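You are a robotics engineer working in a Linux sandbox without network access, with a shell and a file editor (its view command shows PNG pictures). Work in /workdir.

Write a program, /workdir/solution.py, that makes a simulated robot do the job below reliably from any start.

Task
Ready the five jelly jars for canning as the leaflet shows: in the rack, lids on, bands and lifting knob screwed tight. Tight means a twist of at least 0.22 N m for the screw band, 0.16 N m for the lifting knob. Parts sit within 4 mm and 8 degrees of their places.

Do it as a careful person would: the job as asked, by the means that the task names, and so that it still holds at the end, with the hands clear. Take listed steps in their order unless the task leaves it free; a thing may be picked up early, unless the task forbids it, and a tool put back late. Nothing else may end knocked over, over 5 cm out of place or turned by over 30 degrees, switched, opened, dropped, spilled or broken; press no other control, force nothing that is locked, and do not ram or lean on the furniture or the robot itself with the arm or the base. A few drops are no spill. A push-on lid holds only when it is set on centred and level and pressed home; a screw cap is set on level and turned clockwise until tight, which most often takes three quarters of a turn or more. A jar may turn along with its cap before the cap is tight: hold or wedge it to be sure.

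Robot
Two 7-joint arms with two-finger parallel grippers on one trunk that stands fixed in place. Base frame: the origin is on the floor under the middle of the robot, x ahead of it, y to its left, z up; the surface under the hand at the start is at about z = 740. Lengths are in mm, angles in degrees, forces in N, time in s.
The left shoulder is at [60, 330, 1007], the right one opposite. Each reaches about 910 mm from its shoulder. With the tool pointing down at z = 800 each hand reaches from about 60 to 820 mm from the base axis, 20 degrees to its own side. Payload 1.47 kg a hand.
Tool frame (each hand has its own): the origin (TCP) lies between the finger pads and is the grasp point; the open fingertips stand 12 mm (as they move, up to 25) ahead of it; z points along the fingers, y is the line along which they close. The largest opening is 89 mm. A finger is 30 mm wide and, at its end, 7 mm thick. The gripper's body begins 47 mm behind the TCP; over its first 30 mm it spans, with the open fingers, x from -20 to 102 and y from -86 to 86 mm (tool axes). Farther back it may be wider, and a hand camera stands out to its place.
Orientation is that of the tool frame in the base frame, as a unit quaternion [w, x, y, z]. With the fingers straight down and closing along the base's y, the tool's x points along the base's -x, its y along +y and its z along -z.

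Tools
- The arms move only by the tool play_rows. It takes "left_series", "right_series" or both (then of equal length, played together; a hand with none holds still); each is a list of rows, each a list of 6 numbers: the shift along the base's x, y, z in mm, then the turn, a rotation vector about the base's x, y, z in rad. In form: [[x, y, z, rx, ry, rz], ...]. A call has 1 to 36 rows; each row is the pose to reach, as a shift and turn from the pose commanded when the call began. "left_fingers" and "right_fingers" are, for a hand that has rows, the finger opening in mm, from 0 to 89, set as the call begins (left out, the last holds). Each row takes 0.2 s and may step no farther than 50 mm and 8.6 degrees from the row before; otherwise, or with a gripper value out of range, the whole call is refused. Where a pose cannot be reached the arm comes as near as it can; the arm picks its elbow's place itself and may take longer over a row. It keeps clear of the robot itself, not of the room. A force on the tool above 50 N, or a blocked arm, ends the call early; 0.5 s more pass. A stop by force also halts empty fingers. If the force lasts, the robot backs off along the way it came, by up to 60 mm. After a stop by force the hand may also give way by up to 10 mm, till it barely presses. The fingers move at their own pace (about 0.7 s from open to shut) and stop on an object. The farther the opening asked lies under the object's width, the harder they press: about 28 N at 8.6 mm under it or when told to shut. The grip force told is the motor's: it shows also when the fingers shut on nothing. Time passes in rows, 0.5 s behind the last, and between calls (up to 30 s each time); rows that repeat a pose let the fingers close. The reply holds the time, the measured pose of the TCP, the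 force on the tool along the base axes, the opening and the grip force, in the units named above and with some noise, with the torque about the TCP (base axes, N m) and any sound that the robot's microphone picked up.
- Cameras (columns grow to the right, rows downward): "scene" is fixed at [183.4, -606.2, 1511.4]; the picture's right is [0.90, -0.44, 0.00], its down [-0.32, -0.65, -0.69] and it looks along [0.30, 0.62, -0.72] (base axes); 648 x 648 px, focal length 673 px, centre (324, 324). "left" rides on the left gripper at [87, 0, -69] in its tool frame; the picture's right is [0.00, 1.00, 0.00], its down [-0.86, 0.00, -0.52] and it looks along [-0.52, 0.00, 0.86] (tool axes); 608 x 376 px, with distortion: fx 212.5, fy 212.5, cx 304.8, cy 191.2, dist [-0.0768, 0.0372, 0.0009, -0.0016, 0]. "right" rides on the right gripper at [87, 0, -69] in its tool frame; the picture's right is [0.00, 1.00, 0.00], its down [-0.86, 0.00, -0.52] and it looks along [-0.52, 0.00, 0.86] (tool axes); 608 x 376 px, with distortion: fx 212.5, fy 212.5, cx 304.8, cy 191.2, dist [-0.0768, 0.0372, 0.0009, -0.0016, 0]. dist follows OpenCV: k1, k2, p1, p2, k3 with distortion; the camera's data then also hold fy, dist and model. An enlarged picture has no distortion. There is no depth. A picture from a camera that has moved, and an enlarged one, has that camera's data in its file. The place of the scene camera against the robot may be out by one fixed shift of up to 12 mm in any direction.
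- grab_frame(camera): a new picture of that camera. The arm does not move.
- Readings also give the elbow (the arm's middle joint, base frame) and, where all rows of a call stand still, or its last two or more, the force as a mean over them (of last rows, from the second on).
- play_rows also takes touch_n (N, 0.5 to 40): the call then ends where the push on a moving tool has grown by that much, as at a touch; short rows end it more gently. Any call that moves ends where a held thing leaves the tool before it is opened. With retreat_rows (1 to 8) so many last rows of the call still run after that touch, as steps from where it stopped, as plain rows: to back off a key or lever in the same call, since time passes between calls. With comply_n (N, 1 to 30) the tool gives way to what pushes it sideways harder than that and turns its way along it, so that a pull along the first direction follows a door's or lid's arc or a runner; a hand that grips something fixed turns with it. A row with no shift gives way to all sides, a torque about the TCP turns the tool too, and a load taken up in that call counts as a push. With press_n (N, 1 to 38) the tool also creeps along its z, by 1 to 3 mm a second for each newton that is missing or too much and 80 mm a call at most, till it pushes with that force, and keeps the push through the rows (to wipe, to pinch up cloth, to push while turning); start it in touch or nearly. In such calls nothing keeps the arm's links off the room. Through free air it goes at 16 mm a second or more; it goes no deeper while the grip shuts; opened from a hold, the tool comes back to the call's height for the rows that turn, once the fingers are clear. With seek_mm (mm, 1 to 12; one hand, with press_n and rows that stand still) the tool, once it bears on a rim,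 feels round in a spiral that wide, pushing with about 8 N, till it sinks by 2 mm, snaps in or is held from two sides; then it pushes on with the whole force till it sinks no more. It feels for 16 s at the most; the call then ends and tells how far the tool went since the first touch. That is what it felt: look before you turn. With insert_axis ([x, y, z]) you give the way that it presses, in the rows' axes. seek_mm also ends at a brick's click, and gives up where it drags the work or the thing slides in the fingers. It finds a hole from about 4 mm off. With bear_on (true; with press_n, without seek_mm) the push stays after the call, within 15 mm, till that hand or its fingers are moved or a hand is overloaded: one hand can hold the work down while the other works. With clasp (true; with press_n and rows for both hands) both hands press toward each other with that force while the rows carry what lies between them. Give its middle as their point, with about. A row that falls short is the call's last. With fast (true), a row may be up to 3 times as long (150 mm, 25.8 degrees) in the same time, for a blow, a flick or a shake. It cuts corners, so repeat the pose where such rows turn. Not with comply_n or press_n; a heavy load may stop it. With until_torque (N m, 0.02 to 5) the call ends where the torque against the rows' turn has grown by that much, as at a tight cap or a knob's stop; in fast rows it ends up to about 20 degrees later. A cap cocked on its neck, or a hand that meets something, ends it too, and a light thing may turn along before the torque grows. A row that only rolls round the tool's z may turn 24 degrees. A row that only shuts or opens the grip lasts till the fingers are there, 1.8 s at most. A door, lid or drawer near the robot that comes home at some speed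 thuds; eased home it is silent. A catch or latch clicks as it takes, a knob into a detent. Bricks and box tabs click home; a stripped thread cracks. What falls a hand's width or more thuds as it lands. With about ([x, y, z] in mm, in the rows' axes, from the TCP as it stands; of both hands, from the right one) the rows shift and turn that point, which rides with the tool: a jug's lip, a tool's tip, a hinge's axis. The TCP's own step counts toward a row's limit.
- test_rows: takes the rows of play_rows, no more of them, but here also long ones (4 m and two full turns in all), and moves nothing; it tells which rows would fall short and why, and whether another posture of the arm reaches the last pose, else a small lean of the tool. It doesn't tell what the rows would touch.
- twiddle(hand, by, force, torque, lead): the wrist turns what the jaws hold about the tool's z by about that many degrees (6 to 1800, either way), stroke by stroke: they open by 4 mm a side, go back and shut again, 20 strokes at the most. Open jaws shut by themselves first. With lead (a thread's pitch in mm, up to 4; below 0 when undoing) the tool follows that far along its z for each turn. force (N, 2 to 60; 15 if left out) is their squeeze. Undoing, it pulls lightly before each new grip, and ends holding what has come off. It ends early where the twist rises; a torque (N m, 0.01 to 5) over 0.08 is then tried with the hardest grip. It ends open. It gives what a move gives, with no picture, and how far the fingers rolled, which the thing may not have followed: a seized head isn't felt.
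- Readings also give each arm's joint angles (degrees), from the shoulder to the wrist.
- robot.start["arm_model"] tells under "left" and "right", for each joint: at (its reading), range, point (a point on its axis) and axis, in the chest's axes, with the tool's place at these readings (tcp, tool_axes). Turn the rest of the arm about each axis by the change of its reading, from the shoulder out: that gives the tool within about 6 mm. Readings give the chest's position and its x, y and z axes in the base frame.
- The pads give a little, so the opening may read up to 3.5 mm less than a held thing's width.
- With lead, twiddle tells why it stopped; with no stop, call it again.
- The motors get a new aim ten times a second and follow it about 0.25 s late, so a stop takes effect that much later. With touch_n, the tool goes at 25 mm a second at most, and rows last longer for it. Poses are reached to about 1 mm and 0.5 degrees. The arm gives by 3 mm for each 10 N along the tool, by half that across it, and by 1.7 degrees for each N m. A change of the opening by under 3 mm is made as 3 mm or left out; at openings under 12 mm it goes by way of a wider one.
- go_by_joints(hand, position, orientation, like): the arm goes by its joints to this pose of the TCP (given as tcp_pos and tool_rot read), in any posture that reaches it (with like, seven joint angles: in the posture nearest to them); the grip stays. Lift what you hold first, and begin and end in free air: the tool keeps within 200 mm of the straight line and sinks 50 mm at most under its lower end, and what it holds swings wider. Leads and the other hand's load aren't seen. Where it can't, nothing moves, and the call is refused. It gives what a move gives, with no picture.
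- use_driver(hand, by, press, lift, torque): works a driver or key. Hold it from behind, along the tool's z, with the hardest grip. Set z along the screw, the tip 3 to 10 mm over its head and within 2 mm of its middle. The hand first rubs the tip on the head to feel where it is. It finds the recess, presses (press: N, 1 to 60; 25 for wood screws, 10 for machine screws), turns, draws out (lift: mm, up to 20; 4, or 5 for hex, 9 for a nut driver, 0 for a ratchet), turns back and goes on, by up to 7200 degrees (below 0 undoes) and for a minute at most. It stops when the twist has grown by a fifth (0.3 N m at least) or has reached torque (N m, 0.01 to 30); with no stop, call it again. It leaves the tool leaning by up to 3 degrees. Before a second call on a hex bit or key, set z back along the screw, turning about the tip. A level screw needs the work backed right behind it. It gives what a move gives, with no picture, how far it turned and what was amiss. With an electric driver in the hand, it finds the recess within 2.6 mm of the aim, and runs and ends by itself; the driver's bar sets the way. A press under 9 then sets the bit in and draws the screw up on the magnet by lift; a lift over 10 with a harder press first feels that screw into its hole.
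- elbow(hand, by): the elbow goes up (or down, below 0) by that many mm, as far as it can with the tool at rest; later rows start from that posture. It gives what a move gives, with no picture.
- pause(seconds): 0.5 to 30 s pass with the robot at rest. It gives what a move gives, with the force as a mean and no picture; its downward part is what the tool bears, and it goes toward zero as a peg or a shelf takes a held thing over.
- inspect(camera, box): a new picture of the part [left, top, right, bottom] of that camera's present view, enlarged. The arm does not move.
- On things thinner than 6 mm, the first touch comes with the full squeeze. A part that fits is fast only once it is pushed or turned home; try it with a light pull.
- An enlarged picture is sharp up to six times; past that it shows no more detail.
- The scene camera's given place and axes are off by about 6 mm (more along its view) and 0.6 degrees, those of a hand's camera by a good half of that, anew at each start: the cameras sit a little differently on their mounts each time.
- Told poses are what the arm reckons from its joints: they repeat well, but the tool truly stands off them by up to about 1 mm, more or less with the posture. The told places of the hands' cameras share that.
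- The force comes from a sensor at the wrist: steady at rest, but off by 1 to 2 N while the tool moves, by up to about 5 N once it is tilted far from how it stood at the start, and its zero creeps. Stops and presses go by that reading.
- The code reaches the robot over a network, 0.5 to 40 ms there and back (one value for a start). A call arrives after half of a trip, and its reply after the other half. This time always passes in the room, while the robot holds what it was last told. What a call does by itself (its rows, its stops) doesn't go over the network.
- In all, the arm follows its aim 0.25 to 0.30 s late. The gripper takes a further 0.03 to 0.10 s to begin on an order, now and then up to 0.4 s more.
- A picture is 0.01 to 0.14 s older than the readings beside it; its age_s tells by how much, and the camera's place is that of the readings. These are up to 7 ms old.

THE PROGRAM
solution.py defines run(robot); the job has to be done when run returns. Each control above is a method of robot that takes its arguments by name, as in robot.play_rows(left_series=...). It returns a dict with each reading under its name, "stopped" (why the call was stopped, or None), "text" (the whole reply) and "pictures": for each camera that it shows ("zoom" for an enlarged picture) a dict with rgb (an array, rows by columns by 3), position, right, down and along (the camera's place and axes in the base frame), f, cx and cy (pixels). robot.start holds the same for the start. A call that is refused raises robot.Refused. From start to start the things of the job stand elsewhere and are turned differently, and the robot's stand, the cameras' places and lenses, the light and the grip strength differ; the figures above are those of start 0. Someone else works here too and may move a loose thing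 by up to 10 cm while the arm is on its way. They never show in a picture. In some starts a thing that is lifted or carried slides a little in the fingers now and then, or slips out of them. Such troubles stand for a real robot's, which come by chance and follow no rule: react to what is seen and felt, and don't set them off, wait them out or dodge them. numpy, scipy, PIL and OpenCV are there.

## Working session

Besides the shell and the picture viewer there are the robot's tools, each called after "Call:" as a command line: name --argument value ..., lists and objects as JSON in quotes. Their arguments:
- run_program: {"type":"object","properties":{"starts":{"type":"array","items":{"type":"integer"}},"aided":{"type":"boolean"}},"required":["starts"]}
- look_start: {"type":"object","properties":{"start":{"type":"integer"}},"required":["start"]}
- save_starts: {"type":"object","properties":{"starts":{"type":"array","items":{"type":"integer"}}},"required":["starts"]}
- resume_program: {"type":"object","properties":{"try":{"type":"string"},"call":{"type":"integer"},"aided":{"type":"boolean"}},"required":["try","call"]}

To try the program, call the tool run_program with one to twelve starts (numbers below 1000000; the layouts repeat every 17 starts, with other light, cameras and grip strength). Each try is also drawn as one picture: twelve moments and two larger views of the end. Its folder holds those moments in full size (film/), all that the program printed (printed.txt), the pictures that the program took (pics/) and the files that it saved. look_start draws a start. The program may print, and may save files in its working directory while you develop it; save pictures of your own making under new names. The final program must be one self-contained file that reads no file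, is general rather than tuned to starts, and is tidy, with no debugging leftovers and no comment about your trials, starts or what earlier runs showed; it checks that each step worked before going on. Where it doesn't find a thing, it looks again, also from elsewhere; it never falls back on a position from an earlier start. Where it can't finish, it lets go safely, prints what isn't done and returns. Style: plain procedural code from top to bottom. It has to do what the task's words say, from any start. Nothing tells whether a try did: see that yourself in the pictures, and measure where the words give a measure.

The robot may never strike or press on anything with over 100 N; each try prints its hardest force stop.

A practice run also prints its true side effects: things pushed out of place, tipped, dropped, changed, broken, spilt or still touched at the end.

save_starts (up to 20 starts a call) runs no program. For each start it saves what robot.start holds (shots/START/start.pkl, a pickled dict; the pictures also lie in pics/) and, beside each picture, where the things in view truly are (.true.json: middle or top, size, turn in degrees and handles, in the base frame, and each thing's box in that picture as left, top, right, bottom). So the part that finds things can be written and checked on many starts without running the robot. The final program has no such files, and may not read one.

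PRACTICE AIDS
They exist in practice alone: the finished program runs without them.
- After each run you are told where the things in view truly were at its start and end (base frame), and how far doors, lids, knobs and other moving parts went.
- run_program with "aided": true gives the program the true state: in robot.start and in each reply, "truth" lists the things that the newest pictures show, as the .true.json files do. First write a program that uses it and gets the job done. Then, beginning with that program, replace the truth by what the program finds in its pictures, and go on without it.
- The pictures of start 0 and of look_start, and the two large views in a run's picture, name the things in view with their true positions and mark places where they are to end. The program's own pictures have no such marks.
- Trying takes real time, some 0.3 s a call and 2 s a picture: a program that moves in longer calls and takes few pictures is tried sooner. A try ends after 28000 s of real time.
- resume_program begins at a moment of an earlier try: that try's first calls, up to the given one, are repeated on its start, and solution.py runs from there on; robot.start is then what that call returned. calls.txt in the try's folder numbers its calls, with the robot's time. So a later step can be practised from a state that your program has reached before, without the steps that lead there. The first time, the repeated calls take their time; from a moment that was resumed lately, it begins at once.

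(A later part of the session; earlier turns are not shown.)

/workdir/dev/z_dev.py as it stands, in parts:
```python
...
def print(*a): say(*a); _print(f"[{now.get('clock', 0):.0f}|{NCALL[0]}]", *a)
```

View /workdir/tmp/ends57.png

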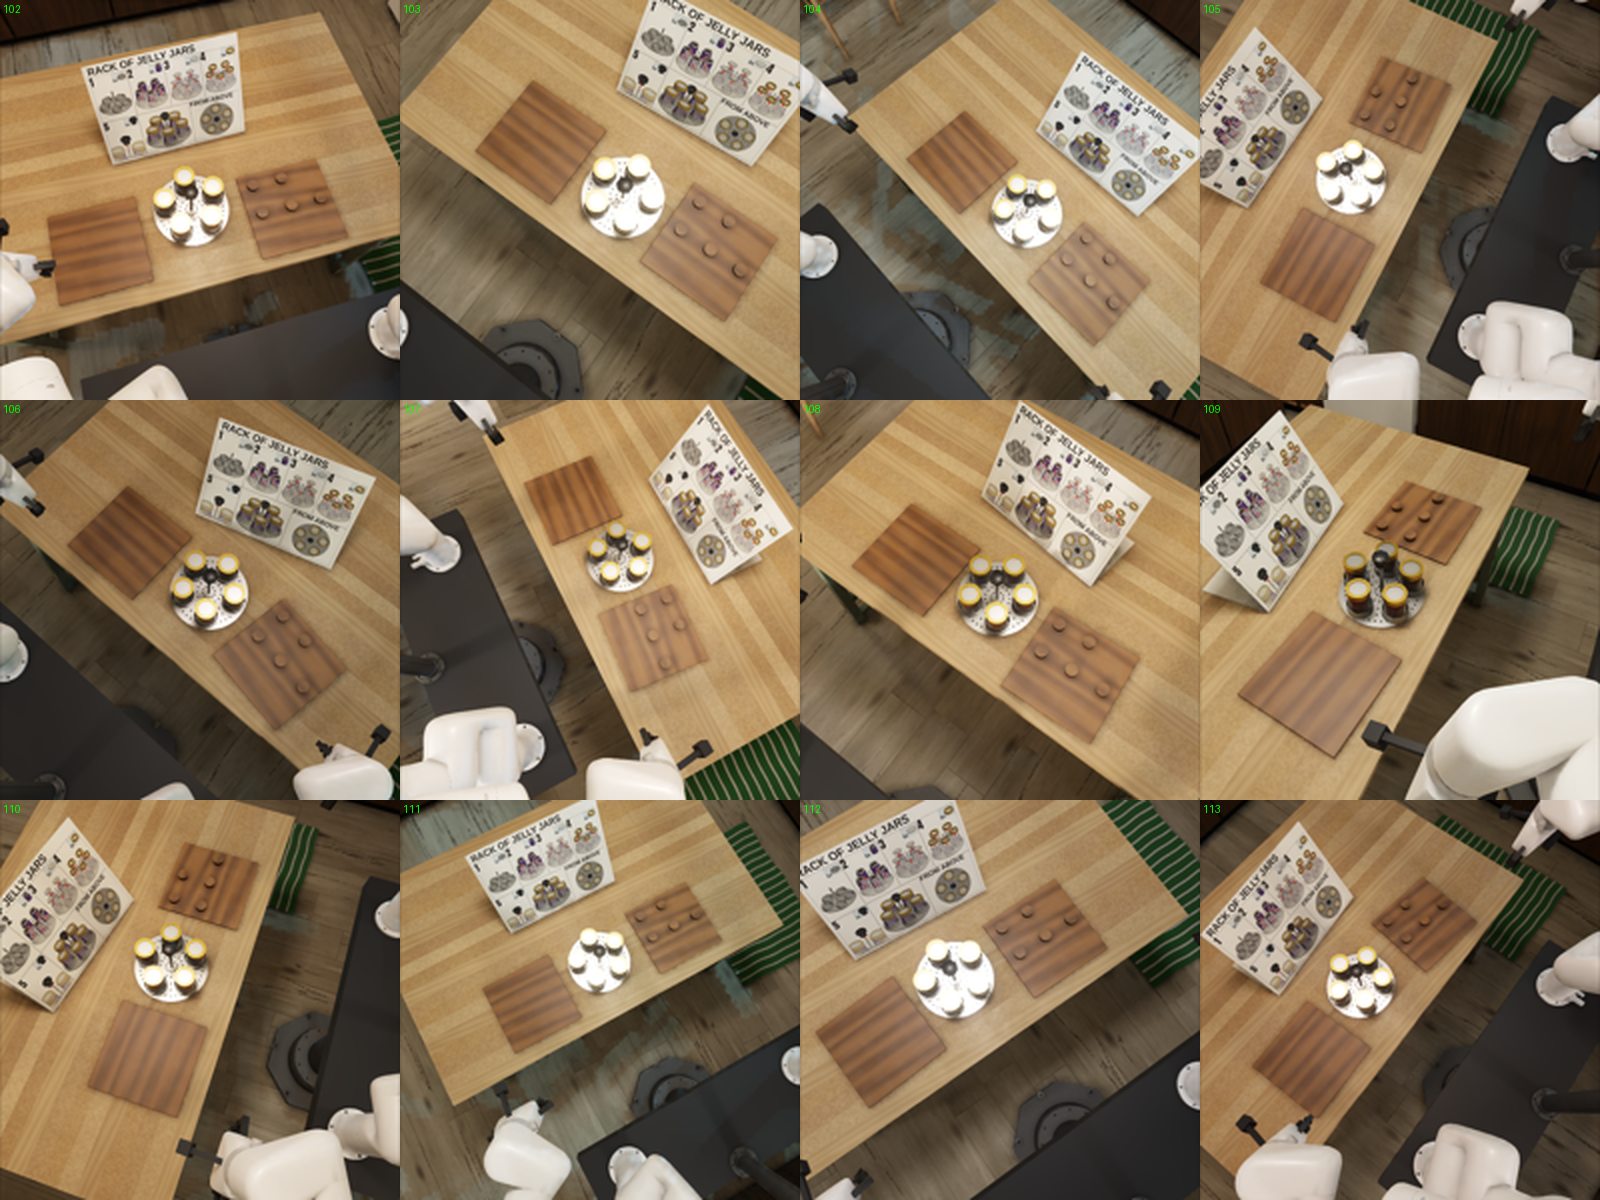

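View /workdir/runs/057_start102/film.png

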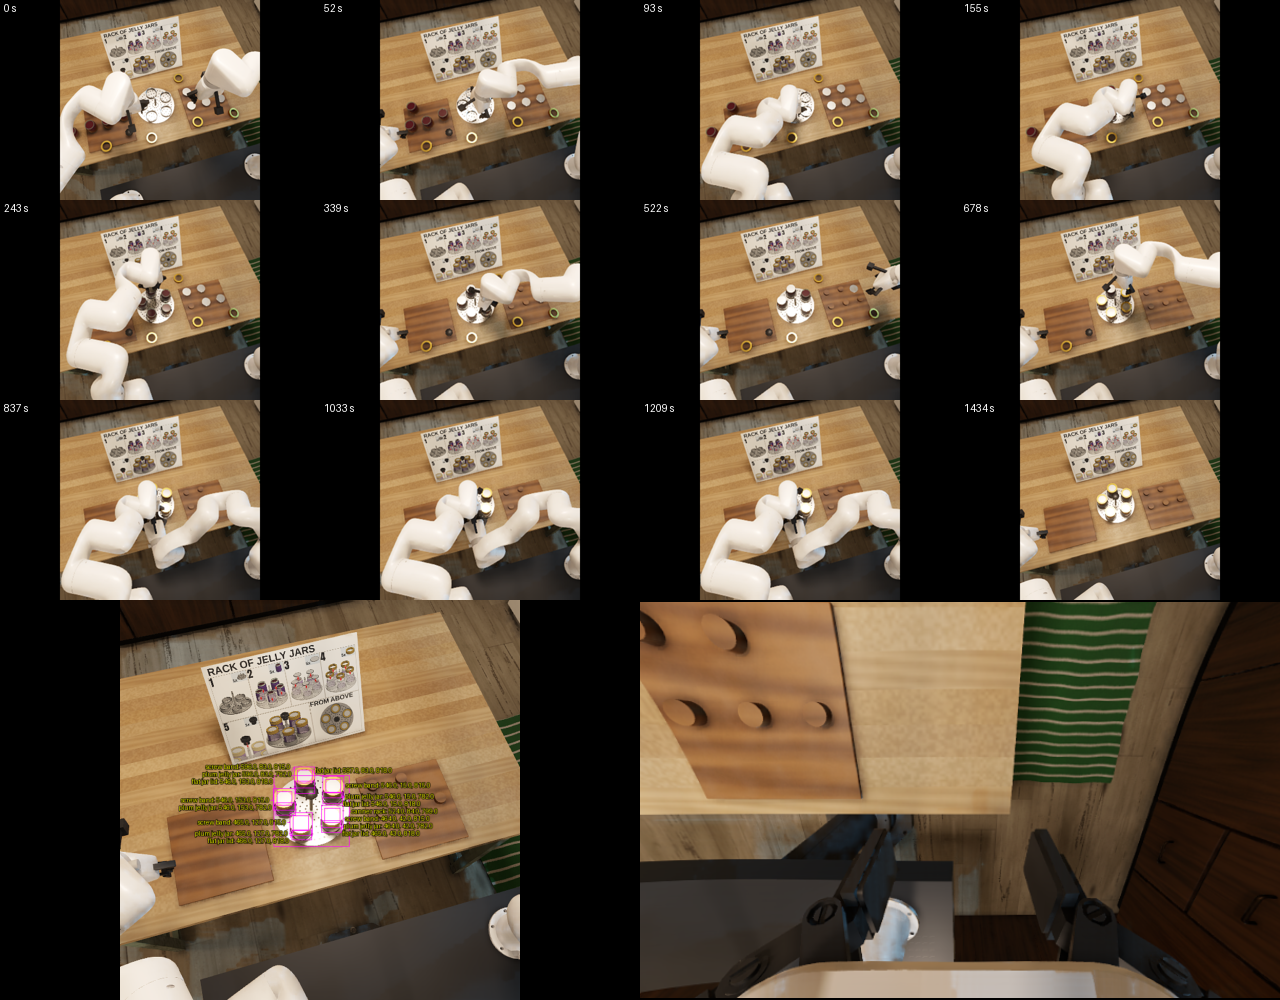

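View /workdir/runs/057_start109/film.png

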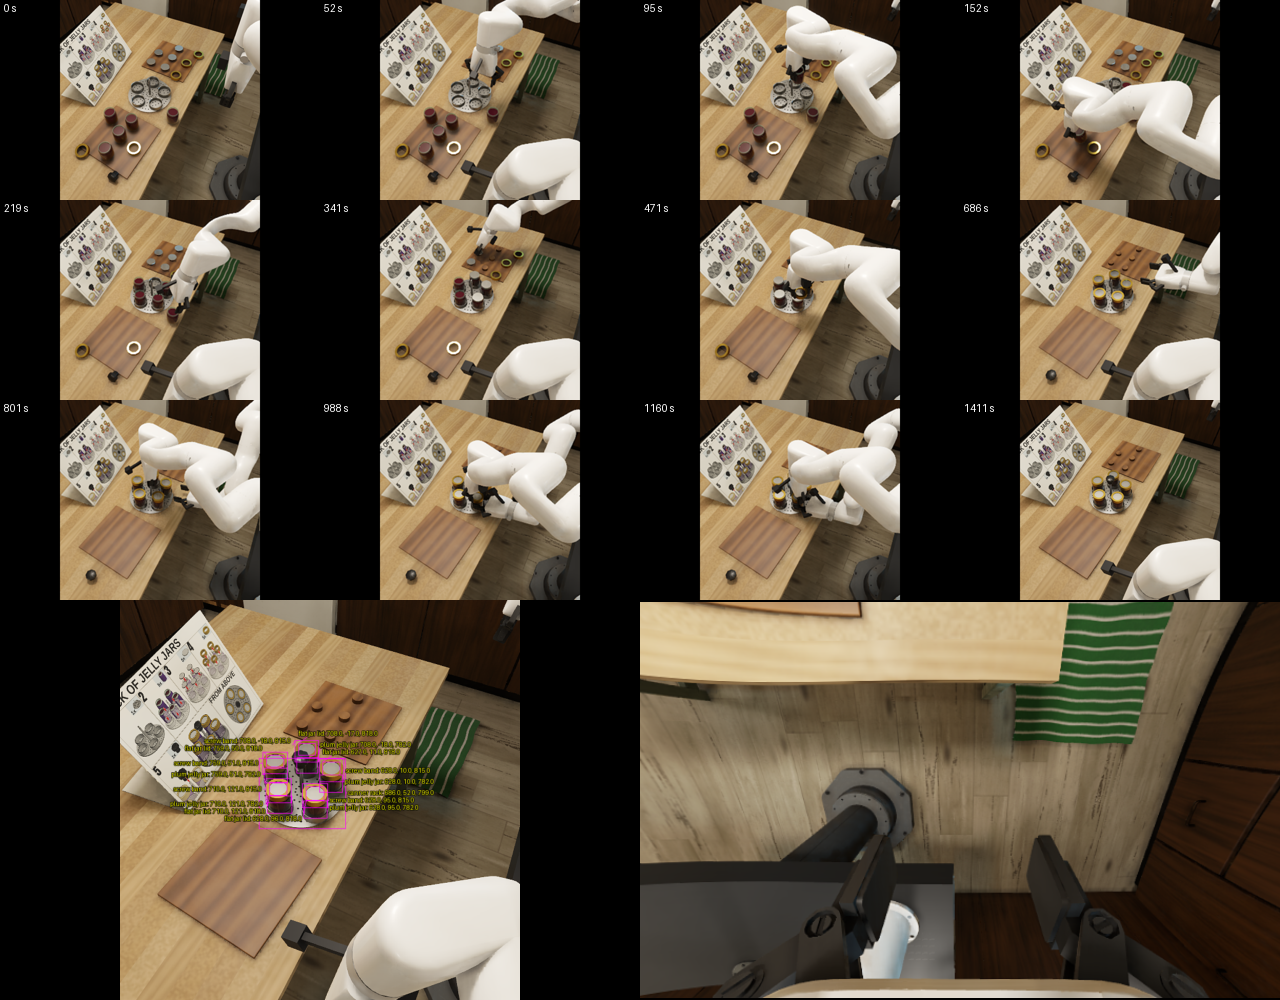

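View /workdir/runs/057_start112/film.png

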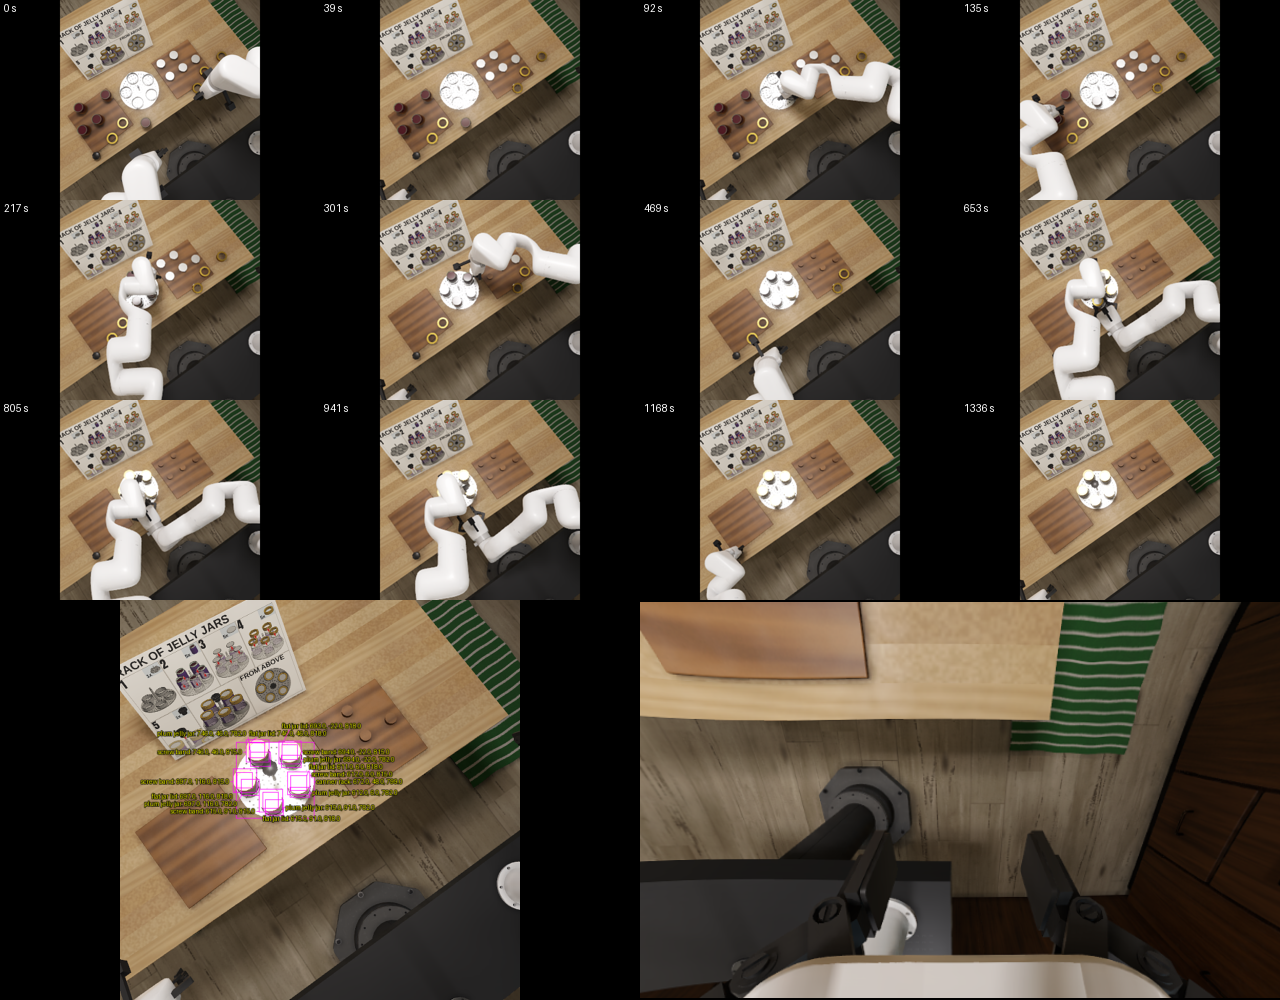

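Call:
run_program --starts '[114,115,116,117,118]'

```text
start 114: the program ran to its end; ended at 1291 s after 719 calls; force stops 0; side effects: none; picture: runs/058_start114/film.png
truly, at the start (base frame, mm): canner rack middle [560.0, 90.0, 799.0], turned -90.0 degrees; plum jelly jar middle [564.0, 447.0, 783.0], turned -97.0 degrees; flat jar lid middle [530.0, -92.0, 763.0], turned -90.0 degrees; plum jelly jar middle [554.0, 359.0, 783.0], turned -97.0 degrees; flat jar lid middle [530.0, -180.0, 763.0], turned -90.0 degrees; plum jelly jar middle [403.0, 39.0, 776.0], turned 82.0 degrees; flat jar lid middle [530.0, -268.0, 763.0], turned -90.0 degrees; plum jelly jar middle [659.0, 451.0, 783.0], turned 20.0 degrees; flat jar lid middle [618.0, -92.0, 763.0], turned -90.0 degrees; plum jelly jar middle [649.0, 352.0, 783.0], turned -66.0 degrees; flat jar lid middle [618.0, -180.0, 763.0], turned -90.0 degrees; screw band middle [718.0, -113.0, 748.0], turned 8.0 degrees; screw band middle [415.0, -357.0, 748.0], turned -99.0 degrees; screw band middle [541.0, -376.0, 748.0], turned 114.0 degrees; screw band middle [390.0, 136.0, 748.0], turned -74.0 degrees; screw band middle [461.0, 390.0, 755.0], turned 73.0 degrees
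truly, at the end (base frame, mm): canner rack middle [558.0, 94.0, 799.0], turned -91.0 degrees; plum jelly jar middle [500.0, 138.0, 782.0], turned -18.0 degrees; flat jar lid middle [583.0, 165.0, 818.0], turned -90.0 degrees; plum jelly jar middle [631.0, 92.0, 782.0], turned -94.0 degrees; flat jar lid middle [501.0, 138.0, 818.0], turned -11.0 degrees; plum jelly jar middle [498.0, 54.0, 782.0], turned 171.0 degrees; flat jar lid middle [631.0, 92.0, 818.0], turned 9.0 degrees; plum jelly jar middle [583.0, 164.0, 782.0], turned 75.0 degrees; flat jar lid middle [497.0, 54.0, 818.0], turned -12.0 degrees; plum jelly jar middle [578.0, 25.0, 782.0], turned -32.0 degrees; flat jar lid middle [578.0, 24.0, 818.0], turned 76.0 degrees; screw band middle [578.0, 25.0, 815.0], turned 1.0 degrees; screw band middle [498.0, 54.0, 815.0], turned -75.0 degrees; screw band middle [500.0, 138.0, 815.0], turned 175.0 degrees; screw band middle [631.0, 92.0, 815.0], turned -100.0 degrees; screw band middle [583.0, 164.0, 815.0], turned -67.0 degrees
Done.

start 115: the program ran to its end; ended at 1308 s after 761 calls; force stops 0; side effects: none; picture: runs/058_start115/film.png
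truly, at the start (base frame, mm): canner rack middle [575.0, -57.0, 799.0], turned -94.0 degrees; plum jelly jar middle [556.0, 301.0, 783.0], turned -95.0 degrees; flat jar lid middle [530.0, -242.0, 763.0], turned -90.0 degrees; plum jelly jar middle [548.0, 213.0, 783.0], turned -95.0 degrees; flat jar lid middle [530.0, -330.0, 763.0], turned -90.0 degrees; plum jelly jar middle [397.0, 199.0, 780.0], turned -1.0 degrees; flat jar lid middle [530.0, -418.0, 763.0], turned -90.0 degrees; plum jelly jar middle [405.0, -112.0, 776.0], turned -68.0 degrees; flat jar lid middle [618.0, -242.0, 763.0], turned -90.0 degrees; plum jelly jar middle [636.0, 180.0, 783.0], turned -55.0 degrees; flat jar lid middle [618.0, -330.0, 763.0], turned -90.0 degrees; screw band middle [444.0, -278.0, 755.0], turned 32.0 degrees; screw band middle [532.0, -540.0, 748.0], turned 75.0 degrees; screw band middle [642.0, -433.0, 755.0], turned -143.0 degrees; screw band middle [639.0, 294.0, 755.0], turned -11.0 degrees; screw band middle [461.0, 328.0, 755.0], turned 42.0 degrees
truly, at the end (base frame, mm): canner rack middle [574.0, -62.0, 799.0], turned -92.0 degrees; plum jelly jar middle [599.0, 6.0, 782.0], turned 157.0 degrees; flat jar lid middle [515.0, -104.0, 818.0], turned -123.0 degrees; plum jelly jar middle [517.0, -18.0, 782.0], turned -150.0 degrees; flat jar lid middle [595.0, -132.0, 818.0], turned -171.0 degrees; plum jelly jar middle [595.0, -132.0, 782.0], turned -79.0 degrees; flat jar lid middle [599.0, 7.0, 818.0], turned -114.0 degrees; plum jelly jar middle [647.0, -65.0, 782.0], turned -148.0 degrees; flat jar lid middle [647.0, -65.0, 818.0], turned -160.0 degrees; plum jelly jar middle [515.0, -104.0, 782.0], turned -75.0 degrees; flat jar lid middle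 [516.0, -19.0, 818.0], turned 152.0 degrees; screw band middle [647.0, -65.0, 815.0], turned -146.0 degrees; screw band middle [595.0, -132.0, 815.0], turned -30.0 degrees; screw band middle [517.0, -18.0, 815.0], turned 20.0 degrees; screw band middle [515.0, -104.0, 815.0], turned -141.0 degrees; screw band middle [599.0, 6.0, 815.0], turned -117.0 degrees
Done.

start 116: the program ran to its end; ended at 1393 s after 779 calls; force stops 0; side effects: none; picture: runs/058_start116/film.png
truly, at the start (base frame, mm): canner rack middle [614.0, 48.0, 799.0], turned -91.0 degrees; plum jelly jar middle [580.0, 398.0, 783.0], turned -90.0 degrees; flat jar lid middle [597.0, -130.0, 763.0], turned -89.0 degrees; plum jelly jar middle [580.0, 310.0, 783.0], turned -90.0 degrees; flat jar lid middle [599.0, -218.0, 763.0], turned -89.0 degrees; plum jelly jar middle [448.0, 113.0, 776.0], turned -91.0 degrees; flat jar lid middle [601.0, -306.0, 763.0], turned -89.0 degrees; plum jelly jar middle [757.0, 210.0, 776.0], turned -166.0 degrees; flat jar lid middle [684.0, -128.0, 763.0], turned -89.0 degrees; plum jelly jar middle [722.0, 397.0, 781.0], turned 80.0 degrees; flat jar lid middle [686.0, -216.0, 763.0], turned -89.0 degrees; screw band middle [509.0, -132.0, 755.0], turned 91.0 degrees; screw band middle [599.0, -431.0, 748.0], turned -85.0 degrees; screw band middle [460.0, -238.0, 753.0], turned -75.0 degrees; screw band middle [490.0, 234.0, 755.0], turned -58.0 degrees; screw band middle [481.0, 509.0, 748.0], turned 64.0 degrees
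truly, at the end (base frame, mm): canner rack middle [619.0, 45.0, 799.0], turned -89.0 degrees; plum jelly jar middle [642.0, -23.0, 782.0], turned -53.0 degrees; flat jar lid middle [691.0, 45.0, 818.0], turned -46.0 degrees; plum jelly jar middle [642.0, 113.0, 782.0], turned 38.0 degrees; flat jar lid middle [642.0, -23.0, 818.0], turned 48.0 degrees; plum jelly jar middle [561.0, 3.0, 782.0], turned -64.0 degrees; flat jar lid middle [642.0, 113.0, 818.0], turned -13.0 degrees; plum jelly jar middle [561.0, 86.0, 782.0], turned -125.0 degrees; flat jar lid middle [561.0, 86.0, 818.0], turned -54.0 degrees; plum jelly jar middle [692.0, 45.0, 782.0], turned 107.0 degrees; flat jar lid middle [561.0, 2.0, 818.0], turned 3.0 degrees; screw band middle [642.0, -23.0, 815.0], turned 42.0 degrees; screw band middle [561.0, 3.0, 815.0], turned -63.0 degrees; screw band middle [692.0, 45.0, 815.0], turned -5.0 degrees; screw band middle [561.0, 86.0, 815.0], turned -105.0 degrees; screw band middle [642.0, 113.0, 815.0], turned -17.0 degrees
Mishap: the cup is out of reach.
Done.

start 117: the program ran to its end; ended at 1277 s after 730 calls; force stops 0; side effects: none; picture: runs/058_start117/film.png
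truly, at the start (base frame, mm): canner rack middle [560.0, 40.0, 799.0], turned -90.0 degrees; plum jelly jar middle [526.0, 406.0, 783.0], turned -90.0 degrees; flat jar lid middle [543.0, -161.0, 763.0], turned -95.0 degrees; plum jelly jar middle [526.0, 318.0, 783.0], turned -90.0 degrees; flat jar lid middle [536.0, -249.0, 763.0], turned -95.0 degrees; plum jelly jar middle [616.0, 397.0, 783.0], turned -110.0 degrees; flat jar lid middle [528.0, -337.0, 763.0], turned -95.0 degrees; plum jelly jar middle [510.0, 239.0, 783.0], turned -55.0 degrees; flat jar lid middle [631.0, -169.0, 763.0], turned -95.0 degrees; plum jelly jar middle [678.0, 215.0, 779.0], turned -29.0 degrees; flat jar lid middle [623.0, -256.0, 763.0], turned -95.0 degrees; screw band middle [401.0, -131.0, 752.0], turned 31.0 degrees; screw band middle [399.0, 8.0, 748.0], turned -138.0 degrees; screw band middle [623.0, -376.0, 755.0], turned -68.0 degrees; screw band middle [378.0, 258.0, 752.0], turned 66.0 degrees; screw band middle [396.0, 116.0, 748.0], turned 169.0 degrees
truly, at the end (base frame, mm): canner rack middle [558.0, 37.0, 799.0], turned -92.0 degrees; plum jelly jar middle [499.0, -4.0, 782.0], turned -114.0 degrees; flat jar lid middle [583.0, 104.0, 818.0], turned -17.0 degrees; plum jelly jar middle [631.0, 33.0, 782.0], turned -89.0 degrees; flat jar lid middle [499.0, -4.0, 818.0], turned 15.0 degrees; plum jelly jar middle [578.0, -32.0, 782.0], turned -50.0 degrees; flat jar lid middle [631.0, 33.0, 818.0], turned -20.0 degrees; plum jelly jar middle [583.0, 105.0, 782.0], turned 35.0 degrees; flat jar lid middle [578.0, -32.0, 818.0], turned 51.0 degrees; plum jelly jar middle [501.0, 81.0, 782.0], turned 21.0 degrees; flat jar lid middle [502.0, 81.0, 818.0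], turned -37.0 degrees; screw band middle [578.0, -32.0, 815.0], turned 98.0 degrees; screw band middle [583.0, 105.0, 815.0], turned -134.0 degrees; screw band middle [499.0, -4.0, 815.0], turned -48.0 degrees; screw band middle [501.0, 81.0, 815.0], turned -56.0 degrees; screw band middle [631.0, 33.0, 815.0], turned -166.0 degrees
Done.

start 118: the program ran to its end; ended at 1309 s after 754 calls; force stops 0; side effects: none; picture: runs/058_start118/film.png
truly, at the start (base frame, mm): canner rack middle [654.0, 133.0, 799.0], turned -94.0 degrees; plum jelly jar middle [640.0, 483.0, 783.0], turned -92.0 degrees; flat jar lid middle [629.0, -39.0, 763.0], turned -89.0 degrees; plum jelly jar middle [637.0, 395.0, 783.0], turned -92.0 degrees; flat jar lid middle [631.0, -127.0, 763.0], turned -89.0 degrees; plum jelly jar middle [745.0, 316.0, 783.0], turned 175.0 degrees; flat jar lid middle [632.0, -215.0, 763.0], turned -89.0 degrees; plum jelly jar middle [531.0, 574.0, 776.0], turned 81.0 degrees; flat jar lid middle [717.0, -38.0, 763.0], turned -89.0 degrees; plum jelly jar middle [497.0, 455.0, 781.0], turned 112.0 degrees; flat jar lid middle [719.0, -126.0, 763.0], turned -89.0 degrees; screw band middle [656.0, -311.0, 748.0], turned -2.0 degrees; screw band middle [543.0, -129.0, 755.0], turned 91.0 degrees; screw band middle [529.0, -334.0, 748.0], turned -146.0 degrees; screw band middle [677.0, 607.0, 748.0], turned 152.0 degrees; screw band middle [546.0, 372.0, 755.0], turned 6.0 degrees
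truly, at the end (base frame, mm): canner rack middle [658.0, 136.0, 799.0], turned -91.0 degrees; plum jelly jar middle [683.0, 205.0, 782.0], turned -15.0 degrees; flat jar lid middle [683.0, 205.0, 818.0], turned 5.0 degrees; plum jelly jar middle [600.0, 181.0, 782.0], turned -114.0 degrees; flat jar lid middle [730.0, 133.0, 818.0], turned 20.0 degrees; plum jelly jar middle [730.0, 134.0, 782.0], turned -111.0 degrees; flat jar lid middle [598.0, 96.0, 818.0], turned 8.0 degrees; plum jelly jar middle [598.0, 95.0, 782.0], turned 115.0 degrees; flat jar lid middle [600.0, 181.0, 818.0], turned -20.0 degrees; plum jelly jar middle [678.0, 66.0, 782.0], turned 150.0 degrees; flat jar lid middle [678.0, 66.0, 818.0], turned 15.0 degrees; screw band middle [600.0, 181.0, 815.0], turned 23.0 degrees; screw band middle [683.0, 205.0, 815.0], turned 71.0 degrees; screw band middle [678.0, 66.0, 815.0], turned -135.0 degrees; screw band middle [598.0, 95.0, 815.0], turned 68.0 degrees; screw band middle [730.0, 134.0, 815.0], turned -19.0 degrees
Done.
```

```bash
cd /workdir; cmp solution.py runs/058_start118/solution.py && cmp solution.py runs/057_start102/solution.py && echo "same as tried"; grep -n -i -E "truth|pickle|open\(|debug|trial|start [0-9]" solution.py; grep -c "print(" solution.py; python - <<'P'
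from PIL import Image, ImageDraw
import glob
W=Image.new('RGB',(1600,200))
for i,s in enumerate(range(114,119)):
    fs=sorted(glob.glob(f'runs/058_start{s}/pics/*_zoom.png'),key=lambda f:int(f.split('/')[-1].split('_')[0]))
    m=Image.open(fs[-3]).convert('RGB').resize((320,200)); ImageDraw.Draw(m).text((3,3),str(s),fill=(0,255,0)); W.paste(m,(i*320,0))
W.save('tmp/ends58.png')
P
```

```text
same as tried
2
```

View /workdir/tmp/ends58.png

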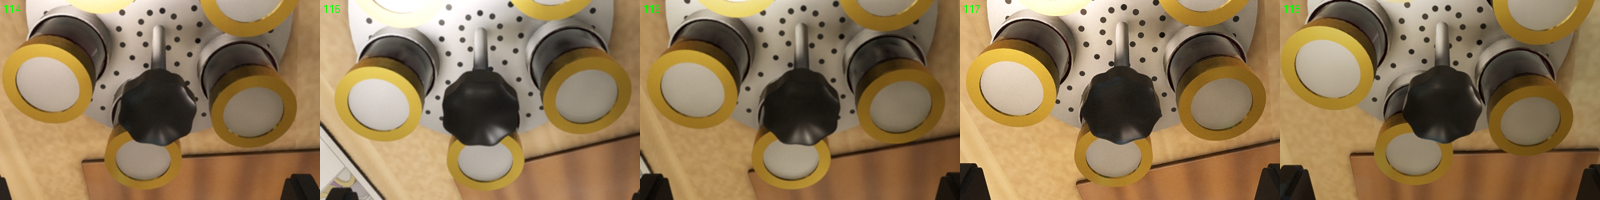

